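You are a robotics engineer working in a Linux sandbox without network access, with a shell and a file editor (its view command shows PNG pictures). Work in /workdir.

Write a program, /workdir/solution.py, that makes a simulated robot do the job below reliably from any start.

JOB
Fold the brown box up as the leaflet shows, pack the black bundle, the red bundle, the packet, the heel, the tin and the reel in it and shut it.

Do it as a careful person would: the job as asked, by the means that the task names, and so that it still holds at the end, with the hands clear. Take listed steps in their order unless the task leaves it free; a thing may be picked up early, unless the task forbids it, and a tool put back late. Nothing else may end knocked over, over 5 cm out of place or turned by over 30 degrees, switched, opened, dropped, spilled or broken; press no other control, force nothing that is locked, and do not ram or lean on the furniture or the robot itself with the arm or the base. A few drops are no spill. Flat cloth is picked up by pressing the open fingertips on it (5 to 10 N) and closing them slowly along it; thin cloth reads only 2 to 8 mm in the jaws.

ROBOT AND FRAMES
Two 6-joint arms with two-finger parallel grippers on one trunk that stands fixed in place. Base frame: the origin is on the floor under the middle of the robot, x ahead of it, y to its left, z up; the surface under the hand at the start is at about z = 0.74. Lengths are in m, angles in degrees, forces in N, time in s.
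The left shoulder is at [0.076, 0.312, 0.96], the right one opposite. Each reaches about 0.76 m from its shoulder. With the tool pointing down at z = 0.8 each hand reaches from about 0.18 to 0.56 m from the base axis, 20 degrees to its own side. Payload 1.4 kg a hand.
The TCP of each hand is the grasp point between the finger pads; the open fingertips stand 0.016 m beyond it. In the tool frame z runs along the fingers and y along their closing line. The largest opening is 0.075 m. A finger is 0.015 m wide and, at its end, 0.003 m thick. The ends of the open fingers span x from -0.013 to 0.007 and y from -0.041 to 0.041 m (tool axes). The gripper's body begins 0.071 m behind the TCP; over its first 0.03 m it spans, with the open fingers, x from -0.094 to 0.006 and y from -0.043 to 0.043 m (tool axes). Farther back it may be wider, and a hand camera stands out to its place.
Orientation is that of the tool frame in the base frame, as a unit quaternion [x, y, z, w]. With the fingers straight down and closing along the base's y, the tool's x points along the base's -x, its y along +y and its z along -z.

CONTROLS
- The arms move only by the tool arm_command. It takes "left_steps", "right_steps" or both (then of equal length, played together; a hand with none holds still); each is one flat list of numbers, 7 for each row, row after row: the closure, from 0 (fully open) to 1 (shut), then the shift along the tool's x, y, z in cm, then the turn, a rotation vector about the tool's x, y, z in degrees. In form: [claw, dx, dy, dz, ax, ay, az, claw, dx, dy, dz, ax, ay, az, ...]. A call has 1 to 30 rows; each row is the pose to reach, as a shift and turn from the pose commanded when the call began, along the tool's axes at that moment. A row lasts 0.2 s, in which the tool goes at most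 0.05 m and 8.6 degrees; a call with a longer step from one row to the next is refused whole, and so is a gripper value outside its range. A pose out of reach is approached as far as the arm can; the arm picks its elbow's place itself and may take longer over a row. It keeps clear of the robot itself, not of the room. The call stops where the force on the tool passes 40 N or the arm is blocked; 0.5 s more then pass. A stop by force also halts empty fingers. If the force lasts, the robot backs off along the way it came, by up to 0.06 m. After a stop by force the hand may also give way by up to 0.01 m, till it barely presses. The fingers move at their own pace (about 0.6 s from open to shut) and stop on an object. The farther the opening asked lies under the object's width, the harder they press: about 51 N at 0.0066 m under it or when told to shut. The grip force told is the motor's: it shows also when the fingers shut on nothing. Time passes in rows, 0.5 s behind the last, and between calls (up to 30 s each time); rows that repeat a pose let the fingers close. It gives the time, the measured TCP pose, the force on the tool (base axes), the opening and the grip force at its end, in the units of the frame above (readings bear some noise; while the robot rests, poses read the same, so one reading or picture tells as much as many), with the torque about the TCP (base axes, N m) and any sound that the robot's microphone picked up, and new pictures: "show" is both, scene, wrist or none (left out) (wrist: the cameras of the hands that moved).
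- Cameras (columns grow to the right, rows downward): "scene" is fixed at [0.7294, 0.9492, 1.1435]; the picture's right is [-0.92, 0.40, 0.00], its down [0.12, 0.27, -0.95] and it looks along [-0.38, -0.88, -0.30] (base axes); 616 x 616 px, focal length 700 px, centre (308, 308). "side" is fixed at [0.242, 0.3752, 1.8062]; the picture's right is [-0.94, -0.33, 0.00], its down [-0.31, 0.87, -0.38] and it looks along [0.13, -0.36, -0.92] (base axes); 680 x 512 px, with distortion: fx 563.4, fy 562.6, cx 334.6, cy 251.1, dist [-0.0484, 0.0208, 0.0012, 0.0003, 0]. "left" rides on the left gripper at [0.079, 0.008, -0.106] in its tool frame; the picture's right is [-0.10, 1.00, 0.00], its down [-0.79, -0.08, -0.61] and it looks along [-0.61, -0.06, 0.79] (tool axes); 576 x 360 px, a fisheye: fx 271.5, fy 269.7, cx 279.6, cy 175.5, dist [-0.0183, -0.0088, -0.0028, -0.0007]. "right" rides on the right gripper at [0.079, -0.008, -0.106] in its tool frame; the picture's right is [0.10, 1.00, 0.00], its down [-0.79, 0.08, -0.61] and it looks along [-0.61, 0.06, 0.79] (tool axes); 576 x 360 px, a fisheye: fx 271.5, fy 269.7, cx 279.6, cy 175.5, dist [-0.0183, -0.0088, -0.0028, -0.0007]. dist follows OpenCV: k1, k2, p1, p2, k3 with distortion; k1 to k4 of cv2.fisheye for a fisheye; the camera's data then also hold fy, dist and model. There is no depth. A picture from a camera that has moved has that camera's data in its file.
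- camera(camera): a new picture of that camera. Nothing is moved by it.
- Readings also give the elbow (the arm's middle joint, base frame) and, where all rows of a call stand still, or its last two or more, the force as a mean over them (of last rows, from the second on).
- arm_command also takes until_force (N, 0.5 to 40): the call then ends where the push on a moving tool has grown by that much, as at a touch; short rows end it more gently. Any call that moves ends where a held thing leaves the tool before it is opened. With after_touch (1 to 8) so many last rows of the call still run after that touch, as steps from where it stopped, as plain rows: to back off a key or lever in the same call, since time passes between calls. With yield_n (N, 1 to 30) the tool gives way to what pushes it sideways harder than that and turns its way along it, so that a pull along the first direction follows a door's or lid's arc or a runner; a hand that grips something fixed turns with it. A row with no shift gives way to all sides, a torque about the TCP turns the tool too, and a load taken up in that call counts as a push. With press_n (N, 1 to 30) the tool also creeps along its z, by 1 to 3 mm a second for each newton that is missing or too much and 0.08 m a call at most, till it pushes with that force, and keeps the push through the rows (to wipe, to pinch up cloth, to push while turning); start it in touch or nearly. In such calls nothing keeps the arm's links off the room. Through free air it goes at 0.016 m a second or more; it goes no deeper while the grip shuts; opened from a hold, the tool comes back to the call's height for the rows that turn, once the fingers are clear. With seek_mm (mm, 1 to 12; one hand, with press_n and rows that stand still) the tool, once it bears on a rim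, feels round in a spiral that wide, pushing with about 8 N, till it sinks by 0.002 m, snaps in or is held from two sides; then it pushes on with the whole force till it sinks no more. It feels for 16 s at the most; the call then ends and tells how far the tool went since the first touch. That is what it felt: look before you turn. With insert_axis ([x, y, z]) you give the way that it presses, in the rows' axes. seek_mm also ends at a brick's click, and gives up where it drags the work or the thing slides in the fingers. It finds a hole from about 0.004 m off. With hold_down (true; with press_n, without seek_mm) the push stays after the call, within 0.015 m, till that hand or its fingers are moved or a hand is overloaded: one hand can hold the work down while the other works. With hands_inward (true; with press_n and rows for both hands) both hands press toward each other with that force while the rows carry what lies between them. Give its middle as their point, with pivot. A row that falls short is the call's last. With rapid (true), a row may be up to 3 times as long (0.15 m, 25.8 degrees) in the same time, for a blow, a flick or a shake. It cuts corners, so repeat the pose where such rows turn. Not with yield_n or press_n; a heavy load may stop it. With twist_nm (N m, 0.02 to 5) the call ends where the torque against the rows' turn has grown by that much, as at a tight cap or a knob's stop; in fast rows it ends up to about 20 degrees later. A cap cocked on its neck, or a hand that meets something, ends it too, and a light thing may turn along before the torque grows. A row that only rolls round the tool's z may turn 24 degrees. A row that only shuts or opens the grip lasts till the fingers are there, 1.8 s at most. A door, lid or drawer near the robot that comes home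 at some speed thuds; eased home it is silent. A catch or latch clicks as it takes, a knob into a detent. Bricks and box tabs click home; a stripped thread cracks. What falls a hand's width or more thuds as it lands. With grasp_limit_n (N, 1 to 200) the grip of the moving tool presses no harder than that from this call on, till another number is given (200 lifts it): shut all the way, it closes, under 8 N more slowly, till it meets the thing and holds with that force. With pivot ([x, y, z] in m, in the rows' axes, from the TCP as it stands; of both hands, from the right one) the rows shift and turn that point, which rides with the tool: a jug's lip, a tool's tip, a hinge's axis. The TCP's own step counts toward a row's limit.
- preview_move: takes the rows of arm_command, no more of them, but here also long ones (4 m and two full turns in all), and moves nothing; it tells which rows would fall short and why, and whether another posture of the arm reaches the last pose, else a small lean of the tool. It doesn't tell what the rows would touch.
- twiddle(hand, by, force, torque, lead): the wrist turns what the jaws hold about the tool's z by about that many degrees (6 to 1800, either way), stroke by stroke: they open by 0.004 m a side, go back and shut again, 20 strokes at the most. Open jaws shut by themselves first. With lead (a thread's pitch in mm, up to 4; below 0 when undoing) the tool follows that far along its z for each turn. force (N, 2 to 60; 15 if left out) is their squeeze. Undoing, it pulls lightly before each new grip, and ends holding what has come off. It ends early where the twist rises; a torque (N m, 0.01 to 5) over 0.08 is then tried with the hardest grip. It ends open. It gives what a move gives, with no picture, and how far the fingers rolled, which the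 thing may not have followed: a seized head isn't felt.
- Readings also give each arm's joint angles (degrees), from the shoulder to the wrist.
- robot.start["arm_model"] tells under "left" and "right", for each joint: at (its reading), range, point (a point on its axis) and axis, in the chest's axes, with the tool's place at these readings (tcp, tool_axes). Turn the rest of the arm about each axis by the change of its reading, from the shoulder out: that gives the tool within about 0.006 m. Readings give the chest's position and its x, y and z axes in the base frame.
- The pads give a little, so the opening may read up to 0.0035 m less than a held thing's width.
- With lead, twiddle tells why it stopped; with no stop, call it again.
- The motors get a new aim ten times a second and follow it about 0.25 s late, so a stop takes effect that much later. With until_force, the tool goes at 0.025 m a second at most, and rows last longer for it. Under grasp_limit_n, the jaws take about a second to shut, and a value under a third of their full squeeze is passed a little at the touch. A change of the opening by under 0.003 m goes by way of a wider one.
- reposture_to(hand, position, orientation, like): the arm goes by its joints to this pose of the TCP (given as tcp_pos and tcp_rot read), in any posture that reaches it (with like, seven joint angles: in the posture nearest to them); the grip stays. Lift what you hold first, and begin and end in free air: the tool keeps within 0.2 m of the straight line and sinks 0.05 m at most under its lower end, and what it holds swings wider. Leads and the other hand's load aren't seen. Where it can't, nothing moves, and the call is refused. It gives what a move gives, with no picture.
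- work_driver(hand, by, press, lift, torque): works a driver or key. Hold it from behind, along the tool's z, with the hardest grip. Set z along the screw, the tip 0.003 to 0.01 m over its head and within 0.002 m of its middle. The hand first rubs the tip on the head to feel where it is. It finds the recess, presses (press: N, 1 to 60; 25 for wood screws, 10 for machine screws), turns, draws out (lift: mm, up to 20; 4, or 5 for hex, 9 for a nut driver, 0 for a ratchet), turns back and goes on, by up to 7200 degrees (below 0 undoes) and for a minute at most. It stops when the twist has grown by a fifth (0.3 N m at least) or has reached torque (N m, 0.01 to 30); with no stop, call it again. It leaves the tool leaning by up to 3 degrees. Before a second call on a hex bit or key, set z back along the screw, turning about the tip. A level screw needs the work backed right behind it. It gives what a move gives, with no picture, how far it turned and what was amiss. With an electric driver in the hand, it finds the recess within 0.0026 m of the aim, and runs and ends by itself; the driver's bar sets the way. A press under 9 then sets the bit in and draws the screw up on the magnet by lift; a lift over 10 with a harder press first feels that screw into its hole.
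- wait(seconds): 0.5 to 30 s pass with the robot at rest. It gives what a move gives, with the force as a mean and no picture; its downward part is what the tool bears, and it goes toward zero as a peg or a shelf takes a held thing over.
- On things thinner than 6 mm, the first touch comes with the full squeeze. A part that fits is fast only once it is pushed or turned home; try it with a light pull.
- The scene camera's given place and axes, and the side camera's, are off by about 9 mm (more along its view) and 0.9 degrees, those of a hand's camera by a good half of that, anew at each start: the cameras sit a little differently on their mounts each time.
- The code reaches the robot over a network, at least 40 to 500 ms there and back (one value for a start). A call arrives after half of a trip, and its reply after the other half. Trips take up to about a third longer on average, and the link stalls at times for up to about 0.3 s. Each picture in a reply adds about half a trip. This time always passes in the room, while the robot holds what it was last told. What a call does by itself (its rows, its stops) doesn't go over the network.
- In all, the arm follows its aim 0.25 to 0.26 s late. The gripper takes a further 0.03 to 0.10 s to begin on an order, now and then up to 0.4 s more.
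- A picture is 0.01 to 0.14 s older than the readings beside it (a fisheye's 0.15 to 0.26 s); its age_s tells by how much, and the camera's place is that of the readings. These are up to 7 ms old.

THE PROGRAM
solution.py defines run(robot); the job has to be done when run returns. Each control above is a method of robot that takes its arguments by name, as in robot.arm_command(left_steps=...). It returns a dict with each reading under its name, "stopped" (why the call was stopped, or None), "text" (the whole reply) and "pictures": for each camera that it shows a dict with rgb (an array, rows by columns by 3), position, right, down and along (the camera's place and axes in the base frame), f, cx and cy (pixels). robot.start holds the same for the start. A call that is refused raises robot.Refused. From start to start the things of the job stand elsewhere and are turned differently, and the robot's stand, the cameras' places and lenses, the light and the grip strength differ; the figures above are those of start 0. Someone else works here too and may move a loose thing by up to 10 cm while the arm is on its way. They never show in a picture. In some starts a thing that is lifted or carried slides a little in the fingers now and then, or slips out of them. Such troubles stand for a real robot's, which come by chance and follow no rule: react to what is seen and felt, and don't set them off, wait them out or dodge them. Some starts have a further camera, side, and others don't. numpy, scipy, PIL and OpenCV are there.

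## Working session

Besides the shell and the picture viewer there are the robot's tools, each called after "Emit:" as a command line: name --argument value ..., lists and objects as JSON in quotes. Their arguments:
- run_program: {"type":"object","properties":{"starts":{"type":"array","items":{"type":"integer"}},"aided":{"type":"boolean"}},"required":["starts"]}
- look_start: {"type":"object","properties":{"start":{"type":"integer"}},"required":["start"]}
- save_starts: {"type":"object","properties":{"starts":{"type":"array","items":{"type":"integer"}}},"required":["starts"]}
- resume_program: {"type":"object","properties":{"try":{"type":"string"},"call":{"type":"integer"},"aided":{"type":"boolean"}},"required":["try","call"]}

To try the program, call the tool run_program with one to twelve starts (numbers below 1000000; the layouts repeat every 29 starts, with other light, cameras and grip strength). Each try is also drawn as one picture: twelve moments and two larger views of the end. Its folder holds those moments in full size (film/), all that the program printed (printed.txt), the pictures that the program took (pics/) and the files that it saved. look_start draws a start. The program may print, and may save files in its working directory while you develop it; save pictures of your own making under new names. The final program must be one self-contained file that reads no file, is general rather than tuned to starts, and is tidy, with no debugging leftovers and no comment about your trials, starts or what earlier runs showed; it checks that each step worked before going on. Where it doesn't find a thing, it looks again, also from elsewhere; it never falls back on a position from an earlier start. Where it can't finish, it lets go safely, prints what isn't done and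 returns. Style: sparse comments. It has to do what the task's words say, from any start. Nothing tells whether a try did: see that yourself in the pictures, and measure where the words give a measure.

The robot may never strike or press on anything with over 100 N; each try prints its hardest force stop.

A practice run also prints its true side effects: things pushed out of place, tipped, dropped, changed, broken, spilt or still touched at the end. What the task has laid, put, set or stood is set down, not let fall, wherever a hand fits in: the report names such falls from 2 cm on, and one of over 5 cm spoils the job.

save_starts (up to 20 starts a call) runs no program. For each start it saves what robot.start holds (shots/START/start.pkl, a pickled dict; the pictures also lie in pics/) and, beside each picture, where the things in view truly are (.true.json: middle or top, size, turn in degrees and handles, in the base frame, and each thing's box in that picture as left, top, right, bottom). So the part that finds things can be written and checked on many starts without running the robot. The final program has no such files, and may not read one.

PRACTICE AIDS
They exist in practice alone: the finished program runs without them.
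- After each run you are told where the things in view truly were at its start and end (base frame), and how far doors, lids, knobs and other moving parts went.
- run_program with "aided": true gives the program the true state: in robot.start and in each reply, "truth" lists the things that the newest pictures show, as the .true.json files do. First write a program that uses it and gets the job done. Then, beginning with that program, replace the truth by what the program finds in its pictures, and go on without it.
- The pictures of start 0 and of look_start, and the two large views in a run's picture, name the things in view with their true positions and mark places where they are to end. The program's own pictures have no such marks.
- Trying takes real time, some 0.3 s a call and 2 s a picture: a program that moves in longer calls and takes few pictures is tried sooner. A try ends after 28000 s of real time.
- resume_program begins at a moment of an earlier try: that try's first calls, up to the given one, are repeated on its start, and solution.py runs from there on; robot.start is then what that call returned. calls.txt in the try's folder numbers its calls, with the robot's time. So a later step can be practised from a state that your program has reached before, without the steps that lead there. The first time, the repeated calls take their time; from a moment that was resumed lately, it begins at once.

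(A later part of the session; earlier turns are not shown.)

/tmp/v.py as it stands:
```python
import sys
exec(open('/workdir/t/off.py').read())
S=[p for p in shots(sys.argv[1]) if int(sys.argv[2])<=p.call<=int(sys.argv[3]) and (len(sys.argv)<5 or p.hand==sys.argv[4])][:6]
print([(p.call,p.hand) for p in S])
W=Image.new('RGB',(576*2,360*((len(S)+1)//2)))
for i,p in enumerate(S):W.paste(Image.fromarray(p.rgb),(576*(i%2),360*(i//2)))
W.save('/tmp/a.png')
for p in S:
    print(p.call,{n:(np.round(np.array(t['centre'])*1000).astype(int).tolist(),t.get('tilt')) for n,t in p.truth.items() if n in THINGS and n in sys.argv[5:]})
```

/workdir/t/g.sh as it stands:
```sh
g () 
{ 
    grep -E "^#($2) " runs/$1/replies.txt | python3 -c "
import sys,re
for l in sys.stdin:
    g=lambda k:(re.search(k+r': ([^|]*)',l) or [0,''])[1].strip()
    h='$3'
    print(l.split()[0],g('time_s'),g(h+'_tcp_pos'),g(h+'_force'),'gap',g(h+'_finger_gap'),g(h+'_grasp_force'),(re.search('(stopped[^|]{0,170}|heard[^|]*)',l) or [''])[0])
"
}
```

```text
truly, at the start (base frame, m): brown box middle [0.372, -0.05, 0.741], turned -87.0 degrees; black bundle middle [0.31, 0.175, 0.75], turned 49.0 degrees; brown box inside top [0.373, -0.049, 0.743], turned -87.0 degrees; red bundle middle [0.593, -0.351, 0.75], turned 178.0 degrees; packet middle [0.531, 0.132, 0.751], turned 16.0 degrees; heel middle [0.513, -0.257, 0.751], turned 14.0 degrees; tin middle [0.375, -0.325, 0.75], turned 39.0 degrees; reel middle [0.673, 0.118, 0.755], turned 134.0 degrees; yellow duster middle [0.323, -0.677, 0.74]; grey heel lift middle [0.592, 0.63, 0.744], turned -94.0 degrees; orange heel lift middle [0.591, 0.715, 0.744], turned -83.0 degrees; cream heel lift middle [0.671, 0.63, 0.744], turned -92.0 degrees; brown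 box right front ear middle [0.275, -0.187, 0.741], turned to -0.0 degrees (shut 90.0, open 0.0); pink sock middle [0.59, -0.782, 0.743]; brown box right side middle [0.38, -0.18, 0.741], turned to 0.0 degrees (shut 90.0, open 0.0); brown heel lift middle [0.672, 0.715, 0.744], turned -98.0 degrees
truly, at the end (base frame, m): brown box middle [0.396, -0.009, 0.741], turned -67.0 degrees; black bundle middle [0.39, 0.013, 0.753], turned 115.0 degrees; brown box inside top [0.397, -0.008, 0.743], turned -67.0 degrees; red bundle middle [0.408, -0.027, 0.753], turned -69.0 degrees; packet middle [0.342, 0.043, 0.754], turned 24.0 degrees; heel middle [0.398, -0.085, 0.754], turned -157.0 degrees; tin middle [0.456, -0.056, 0.753], turned 129.0 degrees; reel middle [0.401, 0.063, 0.758], turned 86.0 degrees; brown box right front ear middle [0.356, -0.11, 0.766], turned to 89.6 degrees (shut 90.0, open 0.0); brown box right side middle [0.438, -0.107, 0.766], turned to 89.9 degrees (shut 90.0, open 0.0); brown box right lid wing middle [0.44, -0.101, 0.768], turned to 89.7 degrees (shut 90.0, open 0.0); brown box wall top middle [0.326, -0.039, 0.791], turned to 78.1 degrees (shut 90.0, open 0.0); brown box left side middle [0.353, 0.089, 0.766], turned to 89.7 degrees (shut 90.0, open 0.0); brown box left lid wing middle [0.36, 0.087, 0.768], turned to 90.4 degrees (shut 90.0, open 0.0); brown box left back ear middle [0.434, 0.094, 0.766], turned to 89.4 degrees (shut 90.0, open 0.0); brown box front wall middle [0.323, -0.04, 0.766], turned to 89.6 degrees (shut 90.0, open 0.0)
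truly, parts that move: brown box right front ear turns from 90 (shut) to 0 (open) degrees: -0 at the start, -14.3 to 147.9 on the way, 89.6 at the end; brown box right side turns from 90 (shut) to 0 (open) degrees: 0 at the start, 0 to 141.4 on the way, 89.9 at the end; brown box left front ear turns from 90 (shut) to 0 (open) degrees: -0 at the start, -69.4 to 154.1 on the way, 89.6 at the end; brown box left side turns from 90 (shut) to 0 (open) degrees: 0 at the start, 0 to 158 on the way, 89.7 at the end; brown box front wall turns from 90 (shut) to 0 (open) degrees: -0 at the start, -0 to 90.6 on the way, 89.6 at the end; brown box wall top turns from 90 (shut) to 0 (open) degrees: -0 at the start, -0 to 98.6 on the way, 78.1 at the end; brown box right back ear turns from 90 (shut) to 0 (open) degrees: 0 at the start, -14.3 to 167.6 on the way, 93.4 at the end; brown box inner wall turns from 90 (shut) to 0 (open) degrees: -0 at the start, -0 to 111.7 on the way, 100.9 at the end
END ok back=nan lid=nan flap=nan
calls 663 pics 214 real 1498 cpu 142 start 06:51:32

start 49: the program ran to its end; ended at 2240 s after 964 calls; force stops 1, the hardest at 40 N; side effects: none; picture: runs/091_start49/film.png
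truly, at the start (base frame, m): brown box middle [0.375, -0.068, 0.741], turned -100.0 degrees; black bundle middle [0.246, 0.162, 0.75], turned 114.0 degrees; brown box inside top [0.377, -0.069, 0.743], turned -100.0 degrees; red bundle middle [0.286, -0.375, 0.75], turned 101.0 degrees; packet middle [0.429, 0.123, 0.751], turned -164.0 degrees; heel middle [0.511, -0.302, 0.751], turned -174.0 degrees; tin middle [0.307, -0.296, 0.75], turned -68.0 degrees; reel middle [0.423, 0.192, 0.755], turned -59.0 degrees; brown box right side middle [0.352, -0.197, 0.741], turned to 0.0 degrees (shut 90.0, open 0.0); brown box right front ear middle [0.249, -0.179, 0.741], turned to -0.0 degrees (shut 90.0, open 0.0); brown box right back ear middle [0.454, -0.215, 0.741], turned to 0.0 degrees (shut 90.0, open 0.0); brown box front wall middle [0.273, -0.05, 0.741], turned to -0.0 degrees (shut 90.0, open 0.0); brown box wall top middle [0.245, -0.045, 0.741], turned to -0.0 degrees (shut 90.0, open 0.0); brown box inner wall middle [0.219, -0.04, 0.741], turned to -0.0 degrees (shut 90.0, open 0.0); brown box back wall middle [0.477, -0.086, 0.741], turned to -0.0 degrees (shut 90.0, open 0.0); brown box right lid wing middle [0.556, -0.223, 0.741], turned to 0.0 degrees (shut 90.0, open 0.0)
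truly, at the end (base frame, m): brown box middle [0.414, -0.001, 0.741], turned -62.0 degrees; black bundle middle [0.392, 0.038, 0.753], turned 130.0 degrees; brown box inside top [0.415, -0.001, 0.743], turned -62.0 degrees; red bundle middle [0.423, 0.028, 0.76], turned 81.0 degrees; packet middle [0.346, 0.049, 0.754], turned -139.0 degrees; heel middle [0.397, -0.023, 0.768], turned 34.0 degrees; tin middle [0.471, -0.057, 0.753], turned 31.0 degrees; reel middle [0.403, 0.088, 0.758], turned -85.0 degrees; brown box left lid wing middle [0.369, 0.091, 0.78], turned to 87.5 degrees (shut 90.0, open 0.0); brown box right front ear middle [0.383, -0.106, 0.767], turned to 89.6 degrees (shut 90.0, open 0.0); brown box left side middle [0.364, 0.093, 0.766], turned to 88.8 degrees (shut 90.0, open 0.0); brown box wall top middle [0.346, -0.037, 0.791], turned to 79.1 degrees (shut 90.0, open 0.0); brown box left back ear middle [0.444, 0.104, 0.767], turned to 89.3 degrees (shut 90.0, open 0.0); brown box right lid wing middle [0.463, -0.09, 0.78], turned to 90.3 degrees (shut 90.0, open 0.0); brown box lid flap middle [0.354, -0.033, 0.787], turned to 90.9 degrees (shut 90.0, open 0.0); brown box right side middle [0.463, -0.096, 0.766], turned to 88.7 degrees (shut 90.0, open 0.0)
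truly, parts that move: brown box right side turns from 90 (shut) to 0 (open) degrees: 0 at the start, 0 to 138.4 on the way, 88.7 at the end; brown box right front ear turns from 90 (shut) to 0 (open) degrees: -0 at the start, -7.9 to 146.4 on the way, 89.6 at the end; brown box right back ear turns from 90 (shut) to 0 (open) degrees: 0 at the start, -7.9 to 167.4 on the way, 89 at the end; brown box front wall turns from 90 (shut) to 0 (open) degrees: -0 at the start, -0 to 90.6 on the way, 89.5 at the end; brown box wall top turns from 90 (shut) to 0 (open) degrees: -0 at the start, -0 to 98 on the way, 79.1 at the end; brown box inner wall turns from 90 (shut) to 0 (open) degrees: -0 at the start, -0 to 108.5 on the way, 99.9 at the end; brown box back wall turns from 90 (shut) to 0 (open) degrees: -0 at the start, -0.7 to 90.7 on the way, 86.7 at the end; brown box right lid wing turns from 90 (shut) to 0 (open) degrees: 0 at the start, 0 to 159.4 on the way, 90.3 at the end
END ok back=nan lid=nan flap=91
calls 964 pics 301 real 2081 cpu 203 start 06:51:33

start 52: the program ran to its end; ended at 1602 s after 930 calls; force stops 2, the hardest at 40 N; side effects: none; picture: runs/091_start52/film.png
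truly, at the start (base frame, m): brown box middle [0.429, -0.105, 0.741], turned -91.0 degrees; black bundle middle [0.298, 0.128, 0.75], turned 73.0 degrees; brown box inside top [0.431, -0.105, 0.743], turned -91.0 degrees; red bundle middle [0.415, -0.344, 0.75], turned -152.0 degrees; packet middle [0.61, 0.076, 0.751], turned -44.0 degrees; heel middle [0.277, -0.389, 0.751], turned -169.0 degrees; tin middle [0.661, -0.352, 0.75], turned 41.0 degrees; reel middle [0.472, 0.095, 0.755], turned 97.0 degrees; brown box right front ear middle [0.322, -0.233, 0.741], turned to -0.0 degrees (shut 90.0, open 0.0); brown box right side middle [0.427, -0.236, 0.741], turned to 0.0 degrees (shut 90.0, open 0.0); brown box wall top middle [0.298, -0.102, 0.741], turned to -0.0 degrees (shut 90.0, open 0.0); brown box inner wall middle [0.27, -0.101, 0.741], turned to -0.0 degrees (shut 90.0, open 0.0); brown box front wall middle [0.326, -0.103, 0.741], turned to -0.0 degrees (shut 90.0, open 0.0); brown box right back ear middle [0.53, -0.238, 0.741], turned to 0.0 degrees (shut 90.0, open 0.0); brown box back wall middle [0.533, -0.107, 0.741], turned to -0.0 degrees (shut 90.0, open 0.0); brown box left front ear middle [0.327, 0.028, 0.741], turned to -0.0 degrees (shut 90.0, open 0.0)
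truly, at the end (base frame, m): brown box middle [0.346, -0.025, 0.741], turned -117.0 degrees; black bundle middle [0.297, 0.177, 0.75], turned 19.0 degrees; brown box inside top [0.348, -0.026, 0.743], turned -117.0 degrees; red bundle middle [0.339, -0.046, 0.753], turned -118.0 degrees; packet middle [0.354, 0.045, 0.754], turned -27.0 degrees; heel middle [0.283, -0.075, 0.754], turned -24.0 degrees; tin middle [0.338, -0.102, 0.753], turned 83.0 degrees; reel middle [0.396, 0.021, 0.758], turned -47.0 degrees; brown box right lid wing middle [0.45, -0.193, 0.826], turned to 90.7 degrees (shut 90.0, open 0.0); brown box right back ear middle [0.376, -0.13, 0.767], turned to 92.7 degrees (shut 90.0, open 0.0); brown box right side middle [0.297, -0.12, 0.766], turned to 88.8 degrees (shut 90.0, open 0.0); brown box lid flap middle [0.546, -0.129, 0.877], turned to 75.0 degrees (shut 90.0, open 0.0); brown box left front ear middle [0.315, 0.079, 0.767], turned to 89.6 degrees (shut 90.0, open 0.0); brown box left side middle [0.396, 0.07, 0.766], turned to 88.6 degrees (shut 90.0, open 0.0); brown box lid middle [0.506, -0.108, 0.81], turned to 20.0 degrees (shut 90.0, open 0.0); brown box wall top middle [0.279, 0.01, 0.791], turned to 78.2 degrees (shut 90.0, open 0.0)
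truly, parts that move: brown box right front ear turns from 90 (shut) to 0 (open) degrees: -0 at the start, -22.3 to 145.7 on the way, 89.6 at the end; brown box right side turns from 90 (shut) to 0 (open) degrees: 0 at the start, 0 to 144.1 on the way, 88.8 at the end; brown box wall top turns from 90 (shut) to 0 (open) degrees: -0 at the start, -0 to 97.5 on the way, 78.2 at the end; brown box inner wall turns from 90 (shut) to 0 (open) degrees: -0 at the start, -0 to 110 on the way, 100.8 at the end; brown box front wall turns from 90 (shut) to 0 (open) degrees: -0 at the start, -0 to 90.6 on the way, 89.5 at the end; brown box right back ear turns from 90 (shut) to 0 (open) degrees: 0 at the start, -22.3 to 162.1 on the way, 92.7 at the end; brown box back wall turns from 90 (shut) to 0 (open) degrees: -0 at the start, -0.9 to 36.1 on the way, 22.1 at the end; brown box left front ear turns from 90 (shut) to 0 (open) degrees: -0 at the start, -43.9 to 151.2 on the way, 89.6 at the end
OOPS Failed('these are not in the box: black bundle') ['stages:2276', 'fill:2090']
calls 930 pics 388 real 1797 cpu 180 start 06:50:27
```

```bash
cd /workdir; for s in 41 31; do echo == $s; sed -n '/saved h/,$p' runs/091_start$s/log.txt | grep -vE "^     fol|look (aim|set_down)" | cut -c1-150; done
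```

```text
== 41
== saved h at call 374 t None
#380 take_front left g8.6/74.6 (357,-7) y2 t0 Lbear=98 back=28
#387 look ensure lr n167 s0.99 box err [-1, -2, 0] -0 Lfear=90(-5) Rfear=90(-5)
#395 pick left black bundle g31.7/74.6 (349,-22) y-27 t0 
#401 set_down left black bundle g40.9/74.6 (349,-22) y-27 t0 
#403 look pack lr n126 s0.94 box err [0, -2, 0] -0 top=81(+5) inner=98(+4) Lfear=90(-5)
  packed black bundle in_box True seen [ 6. 21.  0.] true (array([ 3., 22., 13.]), 0)
#412 pick left packet g39.5/74.6 (349,-22) y-27 t0 
#418 set_down left packet g48.7/74.6 (351,-19) y-27 t0 
#420 look pack lr n137 s0.96 box err [0, 0, 0] 0 top=81(+5) inner=98(+4) Rfear=90(-5)
  packed packet in_box True seen [-19.  67.  -0.] true (array([-25.,  68.,  14.]), 0)
#428 drag left reel g59.6/74.6 (351,-19) y-27 t0 
#436 pick left reel g32.8/74.6 (351,-19) y-27 t0 
#442 set_down left reel g41.4/74.6 (351,-18) y-27 t0 
#444 look pack lr n131 s0.98 box err [1, 1, 0] 0 top=81(+5) inner=98(+5) Lfear=90(-7)
  packed reel in_box True seen [36. 66. -0.] true (array([33., 67., 18.]), 0)
#452 take_front left g8.8/74.6 (350,-17) y-26 t0 Lbear=95 back=27
#459 look ensure lr n160 s0.94 box err [0, 1, 0] 0 top=81(+6) inner=98(+5) Rfear=90(-5)
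#467 pick right red bundle g75.0/32.4 (396,-9) y25 t0 
#478 set_down right red bundle g75.0/40.9 (396,-9) y25 t0 
#480 look pack lr n126 s0.89 box err [-2, 0, 0] -0 top=81(+6) inner=98(+4) Rfear=90(-4)
  packed red bundle in_box True seen [  3. -38.   0.] true (array([ -2., -34.,  19.]), 90)
#489 drag right heel g75.0/0.3 (396,-9) y25 t0 
#499 pick right heel g75.0/48.5 (396,-9) y25 t0 
#505 set_down right heel g75.0/57.2 (393,-10) y25 t0 
#507 look pack lr n122 s0.92 box err [0, -3, 0] -0 top=81(+6) inner=98(+4) Lfear=90(-4) Rfear=90(-5)
  packed heel in_box True seen [-29. -71.   0.] true (array([-31., -76.,  14.]), 0)
#518 drag right tin g75.0/0.3 (393,-10) y25 t0 
#526 pick right tin g75.0/46.0 (393,-10) y25 t0 
#532 set_down right tin g75.0/54.5 (393,-11) y25 t0 
#534 look pack lr n125 s0.91 box err [0, -3, 0] 0 top=81(+6) inner=98(+4) Rfear=90(-8) Rwing=90(-15)
  packed tin in_box True seen [ 27. -67.  -0.] true (array([ 27., -69.,  13.]), 0)
#547 look fill lr n171 s0.94 box err [-2, 0, 0] -0 top=81(+6) inner=98(+4) Rfear=90(-8)
#558 drag right heel g75.0/0.0 (369,85) y30 t0 
   STOP 568 ['right'] stopped in row 11 (right hand): the force on the tool passed its limit at 40 N ( [388.   7.  24.]
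#568 !! pick stopped in row 11 (right hand): the force on the tool passed its limit at 40 N (the readings are from after the stop); the commanded pose
  RECOVER 568 stopped in row 11 (right hand): the force on the tool passed its limit at 40 N (the readin ['pick', '_go3', 'go', 'move', 'play', 'halt'
#575 look bring lr n177 s0.98 box err [-2, 1, 0] -1 Lfear=90(-5)
#591 drag right heel g75.0/0.0 (368,85) y30 t0 
#593 pick right heel g75.0/74.5 (368,85) y30 t0 
#600 drag right heel g75.0/0.0 (369,89) y30 t0 
#602 pick right heel g75.0/75.1 (369,89) y30 t0 
#609 drag right heel g75.0/0.0 (369,89) y30 t0 
#611 pick right heel g75.0/75.1 (369,89) y30 t0 
  packed heel in_box True seen [-25. -69.   0.] true (array([-32., -75.,  14.]), 0)
#623 look fill lr n176 s0.97 box err [-2, 1, 0] -0 Lfear=90(-6)
== saved p at call 623 t None
#625 look shut lr n176 s0.98 box err [-2, 1, 0] -0 flap=75(+3) Lfear=90(-6)
#631 take_front right g75.0/8.8 (368,87) y29 t0 Rbear=94 back=26
#638 look ensure lr n162 s0.95 box err [-1, 1, 0] -1 Rfear=90(-4)
#661 lower_lid  g0.1/0.0 (400,-10) y28 t0 flap=75 lid=67
#677 bend_flap  g0.1/0.0 (400,-11) y28 t0 flap=109 lid=67
#690 tuck_flap  g0.1/0.0 (401,-11) y28 t0 lid=84 flap=92
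   WAITSTOP stopped (right hand): the force on the tool passed its limit at 40 N (the readings are from after the stop); the commanded pose is now the
#698    waited (403,-11) y28 t0 flap=89 lid=90 Lwing=90
#698 !! press_lid stopped (right hand): the force on the tool passed its limit at 40 N (the readings are from after the stop); the commanded pose is n
  RECOVER 698 stopped (right hand): the force on the tool passed its limit at 40 N (the readings are fro ['ensure', 'shut', 'press_lid', 'wait', 'halt
   RESYNC 704 right
#706 look ensure lr n137 s0.99 box err [1, 0, 0] -0 Lbear=90(-5)
END ok back=nan lid=nan flap=90
calls 707 pics 239 real 1562 cpu 158 start 06:50:26
== 31
== saved h at call 425 t None
#431 take_front left g8.7/74.3 (357,3) y2 t0 Lbear=100 back=26
#438 look ensure lr n149 s0.97 box err [-1, -3, 0] 0 top=79(+5) Lfear=90(-4)
#446 pick left black bundle g32.0/74.3 (352,-11) y-27 t0 
#452 set_down left black bundle g40.5/74.3 (352,-11) y-27 t0 
#454 look pack lr n124 s0.95 box err [-1, 0, 0] 0 top=79(+5) Lfear=90(-4) Lbear=100(-6)
  packed black bundle in_box True seen [ 4. 22.  0.] true (array([ 2., 23., 13.]), 0)
#463 pick left reel g33.2/74.3 (352,-11) y-27 t0 
#469 set_down left reel g42.7/74.3 (352,-11) y-27 t0 
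#471 look pack lr n129 s0.97 box err [0, 1, 0] -0 Lfear=90(-8)
  packed reel in_box True seen [34. 68.  0.] true (array([33., 70., 18.]), 0)
#483 drag left packet g0.0/74.3 (352,-11) y-27 t0 
#491 pick left packet g39.7/74.3 (352,-11) y-27 t0 
#497 set_down left packet g48.5/74.3 (356,-6) y-27 t0 
#499 look pack lr n124 s0.96 box err [-2, -1, 0] 1 inner=100(-5) Lfear=90(-4) Rfear=90(-5)
  packed packet in_box True seen [-23.  69.   0.] true (array([-28.,  70.,  14.]), 0)
#507 take_front left g8.3/74.3 (354,-4) y-26 t0 Lbear=100 back=25
#514 look ensure lr n151 s0.97 box err [-2, 1, 0] 0 Rfear=90(-6)
#522 pick right red bundle g74.6/32.2 (391,1) y25 t0 
#528 set_down right red bundle g74.6/41.0 (391,1) y25 t0 
#530 look pack lr n133 s0.96 box err [-2, -1, 0] 0 top=78(+5) Rfear=90(-4) Rbear=98(+4)
  packed red bundle in_box True seen [  5. -20.  -0.] true (array([  2., -21.,  13.]), 0)
#539 pick right tin g74.6/45.9 (391,1) y25 t0 
#545 set_down right tin g74.6/54.6 (391,1) y25 t0 
#547 look pack lr n122 s0.95 box err [0, -3, 0] 1 top=78(+5) Rfear=90(-7)
  packed tin in_box True seen [ 28. -67.  -0.] true (array([ 27., -70.,  13.]), 0)
#553 drag left heel g0.0/74.8 (391,1) y25 t0 
#572 drag right heel g74.7/0.3 (391,1) y25 t0 
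#580 pick right heel g74.7/49.6 (391,1) y25 t0 
   STOP 581 ['right'] stopped in row 8 (right hand): the held thing left the tool; the commanded pose  [ 438. -113.   91.]
#582 !! set_down the right hand missed its grip (391,1) y25 t0 Rfear=90 Rside=89 top=78 inner=101 front=90 Rbear=93 Lfear=90 back=25
  RECOVER 582 the right hand missed its grip ['bring', 'set_down', 'check_grip']
#589 look bring lr n156 s0.97 box err [-3, 0, 0] 0 top=78(+5) Lfear=90(-4) Lbear=100(+6) Rfear=90(-7)
   OFF 606 right 27 mm 3.5 deg [ 16.   62.7  58.1  60.7  90.3 -27. ] [ 0.2 -0.9 -1.2]
   OFF 607 right 26 mm 3.3 deg [ 16.2  60.7  56.7  63.9  90.3 -27.9] [ 0.2 -0.4 -1. ]
   OFF 608 right 26 mm 3.2 deg [ 16.1  59.1  50.8  71.4  90.2 -27.1] [ 0.3 -0.1 -2. ]
#608 pick right heel g74.7/21.4 (391,1) y25 t0 
#614 set_down right heel g74.7/30.2 (393,-4) y26 t0 
#616 look pack lr n128 s0.99 box err [-2, -1, 0] 0 top=78(+5) Lfear=90(-4)
  packed heel in_box True seen [-48. -68.   0.] true (array([-37., -78.,  27.]), 85)
#629 look fill lr n155 s0.99 box err [-4, 1, 0] 0 top=78(+6)
== saved p at call 629 t None
#631 look shut lr n156 s0.98 box err [-4, 1, 0] 1 top=78(+6) flap=74(+4)
#654 lower_lid  g0.0/0.0 (395,-9) y23 t0 flap=74 lid=63
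#673 bend_flap  g0.0/0.0 (396,-9) y23 t0 flap=108 lid=67
#686 tuck_flap  g0.0/0.0 (396,-9) y23 t0 lid=88 flap=91
#694    waited (397,-9) y23 t0 flap=88 lid=91 Lwing=90
#696    waited (398,-8) y23 t0 flap=88 lid=91 Lwing=90
#696 press_lid  g75.0/0.0 (398,-8) y23 t0 flap=88 lid=91
#699 look ensure lr n143 s0.99 box err [0, 1, 0] 0 top=78(+6) Lbear=89(-5) Rfear=90(-5) Rwing=88(-10)
END ok back=nan lid=nan flap=88
calls 700 pics 230 real 1572 cpu 150 start 06:50:21
```

```bash
cd /workdir && for s in 49; do echo == $s; sed -n '/saved h/,$p' runs/091_start$s/log.txt | grep -vE "^     fol|look (aim|set_down)|OFF" | cut -c1-135; done; grep -E "RECOVER|!!" runs/091_start49/log.txt | head -8 | cut -c1-160
```

```text
== 49
== saved h at call 411 t None
#417 take_front left g8.6/74.6 (352,-14) y1 t0 Lbear=101 back=23
#424 look ensure lr n161 s0.99 box err [-2, -1, 0] -0 Lfear=90(-5) Rfear=90(-6)
#434 pick left black bundle g32.4/74.6 (346,-26) y-27 t0 
#440 set_down left black bundle g41.0/74.6 (346,-26) y-27 t0 
#442 look pack lr n128 s0.94 box err [-3, 0, 0] -0 top=78(+7)
  packed black bundle in_box True seen [ 4. 25.  0.] true (array([ 1., 26., 13.]), 0)
#451 pick left packet g39.6/74.6 (346,-26) y-27 t0 
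#457 set_down left packet g48.5/74.6 (350,-20) y-26 t0 
#459 look pack lr n128 s0.95 box err [-2, 0, 0] -0 top=78(+7) Lfear=90(-4) Rfear=90(-5)
  packed packet in_box True seen [-18.  70.   0.] true (array([-21.,  71.,  14.]), 0)
#468 pick left reel g33.2/74.6 (350,-20) y-26 t0 
#474 set_down left reel g41.7/74.6 (350,-20) y-26 t0 
#476 look pack lr n121 s0.93 box err [0, 2, 0] -0 top=78(+8) Lfear=90(-6)
  packed reel in_box True seen [33. 70.  0.] true (array([31., 71., 18.]), 0)
#484 take_front left g8.7/74.6 (347,-17) y-25 t0 Lbear=99 back=22
#491 look ensure lr n149 s0.97 box err [1, 2, 0] 0 top=78(+8) Rfear=90(-6)
#493 pick right red bundle g74.8/59.8 (388,-15) y24 t0 
#502 drag right red bundle g74.8/0.1 (388,-15) y24 t0 
#510 pick right red bundle g74.8/32.5 (388,-15) y24 t0 
#521 set_down right red bundle g74.8/41.6 (379,-14) y22 t0 
#523 look pack lr n100 s0.93 box err [0, -1, 0] 0 top=78(+8) Rfear=90(-6) Rbear=96(-5)
  packed red bundle in_box True seen [ 13. -27.  -0.] true (array([ 13., -31.,  20.]), 32)
#532 pick right tin g74.8/46.0 (379,-14) y22 t0 
#538 set_down right tin g74.8/54.9 (379,-14) y22 t0 
#540 look pack lr n114 s0.93 box err [0, -2, 0] -0 top=78(+8) Rfear=90(-6) Rbear=96(-6)
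  packed tin in_box True seen [ 26. -72.   0.] true (array([ 26., -76.,  13.]), 0)
#545 drag right heel g74.8/0.0 (379,-14) y22 t0 
#563 pick right heel g74.8/48.9 (379,-14) y22 t0 
#574 !! set_down the heel stands on something (379,-14) y22 t0 Rfear=90 Rside=89 top=78 inner=101 front=90 Rbear=96 Lfear=90 back=22
  RECOVER 574 the heel stands on something ['bring', 'set_down']
#581 look bring lr n162 s0.98 box err [-1, 1, 0] -0 top=78(+8) Rfear=90(-5)
#601 drag right heel g74.8/0.0 (367,37) y22 t0 
#608 pick right heel g74.8/75.0 (367,37) y22 t0 
#613 pick right heel g74.8/74.9 (367,37) y23 t0 
#618 pick right heel g74.8/75.0 (367,37) y23 t0 
#623 pick right heel g74.8/75.1 (367,37) y23 t0 
#628 pick right heel g74.8/75.1 (367,37) y23 t0 
  packed heel in_box True seen [ 7. 36.  0.] true (array([-7., -8., 28.]), 85)
#640 look fill lr n153 s0.94 box err [-2, 2, 0] -0 Lfear=90(-4) Rfear=90(-5)
== saved p at call 640 t None
#642 look shut lr n155 s0.95 box err [-2, 2, 0] -0 flap=74(+0) Lfear=90(-6) Rfear=90(-5)
#648 take_front right g74.8/8.3 (365,36) y22 t0 Rbear=96 back=22
#655 look ensure lr n161 s0.96 box err [-1, 2, 0] -0 top=78(+8) Lbear=97(-4) Rfear=90(-6)
#678 lower_lid  g0.0/0.1 (397,-16) y27 t0 flap=74 lid=61
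#694 bend_flap  g0.0/0.1 (397,-16) y27 t0 flap=107 lid=68
#707 tuck_flap  g0.0/0.1 (397,-18) y26 t0 lid=81 flap=94
#715    waited (400,-15) y26 t0 flap=92 lid=84 Lwing=87
#717    waited (411,-6) y26 t0 flap=83 Lwing=87
#717 press_lid  g74.8/0.1 (411,-6) y26 t0 flap=83
#720 look ensure lr n137 s0.98 box err [-1, 1, 0] 0 top=78(+9) flap=83(+6) Rfear=90(-5)
#722 look shut lr n139 s0.98 box err [0, 1, 0] 0 top=78(+8) flap=83(-1) Rfear=90(-6)
#728 take_front right g74.8/8.8 (409,-8) y25 t0 Rbear=89 Rwing=90
#735 look ensure lr n155 s0.97 box err [0, -1, 0] -0 top=78(+9) Rfear=90(-6)
#758 lower_lid  g0.1/0.0 (401,-9) y28 t0 lid=72 flap=83
#777 bend_flap  g0.1/0.0 (401,-9) y28 t0 flap=105 lid=68
#790 tuck_flap  g0.1/0.0 (404,-9) y28 t0 lid=84 flap=92
#798    waited (407,-7) y28 t0 flap=91 lid=85 Lwing=87
#800    waited (420,2) y28 t0 flap=83 Lwing=87
#800 press_lid  g74.9/0.0 (420,2) y28 t0 flap=83
#803 look ensure lr n136 s0.99 box err [0, 1, 0] 0 top=79(+8) flap=83(+6) Lfear=90(-7) Rfear=90(-6)
#805 look shut lr n135 s0.99 box err [1, 1, 0] 0 top=79(+8) flap=83(-1) Lfear=90(-6) Rfear=90(-6)
#811 take_front right g74.9/8.9 (420,2) y27 t0 Rbear=89 Rwing=90
#818 look ensure lr n154 s0.98 box err [0, 0, 0] -0 top=78(+8) Rfear=90(-7)
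#841 lower_lid  g0.0/0.3 (400,-9) y28 t0 lid=72 flap=83
#857 bend_flap  g0.0/0.3 (400,-9) y28 t0 flap=105 lid=70
#870 tuck_flap  g0.0/0.3 (401,-9) y28 t0 lid=84 flap=92
#878    waited (404,-7) y28 t0 flap=91 lid=85 Lwing=87
#880    waited (415,5) y28 t0 flap=83 Lwing=87
#880 press_lid  g75.0/0.3 (415,5) y28 t0 flap=83
#883 look ensure lr n134 s0.99 box err [0, 0, 0] 0 top=80(+7) flap=83(+6) Lfear=90(-8) Rfear=90(-6)
#885 look shut lr n134 s0.99 box err [1, 0, 0] 0 top=80(+7) flap=83(-1) Lfear=90(-6) Rfear=90(-6)
#891 take_front right g75.0/8.7 (415,4) y27 t0 Rbear=89 Rwing=90
#898 look ensure lr n153 s0.97 box err [0, 1, 0] -0 top=79(+8) Rfear=90(-6)
#921 lower_lid  g0.0/0.0 (400,-9) y28 t0 lid=70 flap=83
#937 bend_flap  g0.0/0.0 (400,-10) y28 t0 flap=103 lid=70
#950 tuck_flap  g0.0/0.0 (401,-10) y28 t0 lid=85 flap=92
#958    waited (404,-8) y28 t0 flap=90 lid=87 Lwing=88
#960    waited (414,-1) y28 t0 flap=91 lid=87 Lwing=88
#960 press_lid  g74.9/0.0 (414,-1) y28 t0 flap=91 lid=87
#963 look ensure lr n123 s0.97 box err [1, -1, 0] -0 top=79(+8) Lbear=89(-5) Rfear=90(-7)
END ok back=nan lid=nan flap=91
calls 964 pics 301 real 2081 cpu 203 start 06:51:33
#574 !! set_down the heel stands on something (379,-14) y22 t0 Rfear=90 Rside=89 top=78 inner=101 front=90 Rbear=96 Lfear=90 back=22
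  RECOVER 574 the heel stands on something ['bring', 'set_down']
```

```bash
cd /workdir && . t/g.sh; g 091_start49 "50[5-9]|51[0-9]|52[01]" right; g 091_start41 "46[2-9]|47[0-8]" right; python3 /tmp/v.py 091_start49 503 524 right "red bundle" "black bundle"; cp /tmp/a.png /tmp/b.png;  python3 /tmp/v.py 091_start41 460 481 right "red bundle" "black bundle"
```

```text
#505 1247.9 [0.4098, -0.3402, 0.8086] [-1.9, -0.1, 0.5] gap 0.0596 0.1 
#506 1250.5 [0.4058, -0.3379, 0.7549] [0.2, 0.0, 5.1] gap 0.0596 0.1 
#507 1254.0 [0.4085, -0.3391, 0.7611] [-0.5, -1.0, 0.0] gap 0.0325 32.1 
#508 1255.5 [0.4091, -0.3373, 0.7758] [0.4, -0.2, -1.5] gap 0.0325 32.3 
#509 1257.0 [0.4099, -0.3365, 0.7978] [-0.6, -0.5, -0.9] gap 0.0325 32.5 
#510 1259.0 [0.409, -0.3391, 0.838] [-0.8, 0.5, -1.2] gap 0.0325 32.2 
#511 1262.2 [0.3948, -0.0271, 0.8315] [-0.3, 0.2, 1.1] gap 0.0325 32.8 
#514 1268.0 [0.3979, -0.0395, 0.7838] [2.8, 1.3, 12.6] gap 0.0325 32.2 
#515 1271.6 [0.3952, -0.0299, 0.7839] [0.8, -2.5, 10.6] gap 0.0325 32.3 
#516 1275.1 [0.3941, -0.0503, 0.7826] [1.9, 0.3, 12.0] gap 0.0325 32.1 
#517 1278.6 [0.4063, -0.0406, 0.7837] [2.7, 0.4, 11.7] gap 0.0325 32.2 
#518 1282.2 [0.3852, -0.0384, 0.7834] [1.6, -0.5, 14.4] gap 0.0325 32.5 
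#519 1285.8 [0.3972, -0.0397, 0.7835] [-0.2, -0.3, 10.6] gap 0.0325 32.4 
#520 1287.7 [0.3983, -0.0414, 0.7852] [-0.3, -1.2, -0.3] gap 0.0416 0.1 
#521 1290.5 [0.3957, -0.0388, 0.8511] [-0.2, 0.6, -0.8] gap 0.0416 0.0 
#462 1036.9 [0.4053, -0.3397, 0.8093] [1.9, -0.7, 0.0] gap 0.0597 0.0 
#463 1039.3 [0.4017, -0.3398, 0.7546] [-0.9, 1.1, 4.3] gap 0.0597 0.1 
#464 1042.7 [0.4055, -0.3384, 0.7604] [-0.3, 0.3, 0.1] gap 0.0324 32.4 
#465 1044.0 [0.4051, -0.3418, 0.7766] [0.2, 0.7, -1.4] gap 0.0324 32.1 
#466 1045.3 [0.4057, -0.3395, 0.7989] [-0.3, 0.2, -1.8] gap 0.0324 32.0 
#467 1047.0 [0.4046, -0.3389, 0.8396] [0.8, -0.3, -1.0] gap 0.0324 31.8 
#468 1051.7 [0.4029, -0.0235, 0.8305] [0.2, -1.1, 0.7] gap 0.0324 32.2 
#471 1056.5 [0.4019, -0.0294, 0.7841] [0.9, 0.1, 11.4] gap 0.0324 31.2 
#472 1059.8 [0.4001, -0.0214, 0.7839] [3.7, -1.0, 12.4] gap 0.0324 31.0 
#473 1063.1 [0.4002, -0.0422, 0.7832] [0.5, 0.4, 11.3] gap 0.0324 32.0 
#474 1066.4 [0.4097, -0.0316, 0.7835] [3.8, 0.4, 13.2] gap 0.0324 31.5 
#475 1069.8 [0.3936, -0.032, 0.7836] [0.3, 0.0, 13.3] gap 0.0324 31.9 
#476 1073.1 [0.401, -0.0298, 0.7835] [1.0, -0.8, 10.7] gap 0.0324 31.6 
#477 1074.6 [0.4013, -0.0303, 0.7848] [0.8, 0.8, -0.7] gap 0.0409 0.1 
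#478 1077.3 [0.4007, -0.0305, 0.8513] [0.4, -0.3, -1.8] gap 0.0409 0.1 
[(504, 'right'), (513, 'right'), (523, 'right'), (524, 'right')]
504 {'black bundle': ([384, 1, 753], 0), 'red bundle': ([414, -338, 750], 0)}
513 {'black bundle': ([384, 1, 753], 0), 'red bundle': ([399, -21, 818], 1)}
523 {'black bundle': ([372, -8, 753], 0), 'red bundle': ([403, -38, 760], 32)}
524 {'black bundle': ([372, -8, 753], 0), 'red bundle': ([403, -38, 760], 32)}
[(461, 'right'), (470, 'right'), (480, 'right'), (481, 'right')]
461 {'black bundle': ([393, 7, 753], 0), 'red bundle': ([406, -342, 750], 0)}
470 {'black bundle': ([393, 7, 753], 0), 'red bundle': ([408, -20, 817], 0)}
480 {'black bundle': ([382, -1, 753], 0), 'red bundle': ([409, -41, 759], 90)}
481 {'black bundle': ([382, -1, 753], 0), 'red bundle': ([409, -41, 759], 90)}
```

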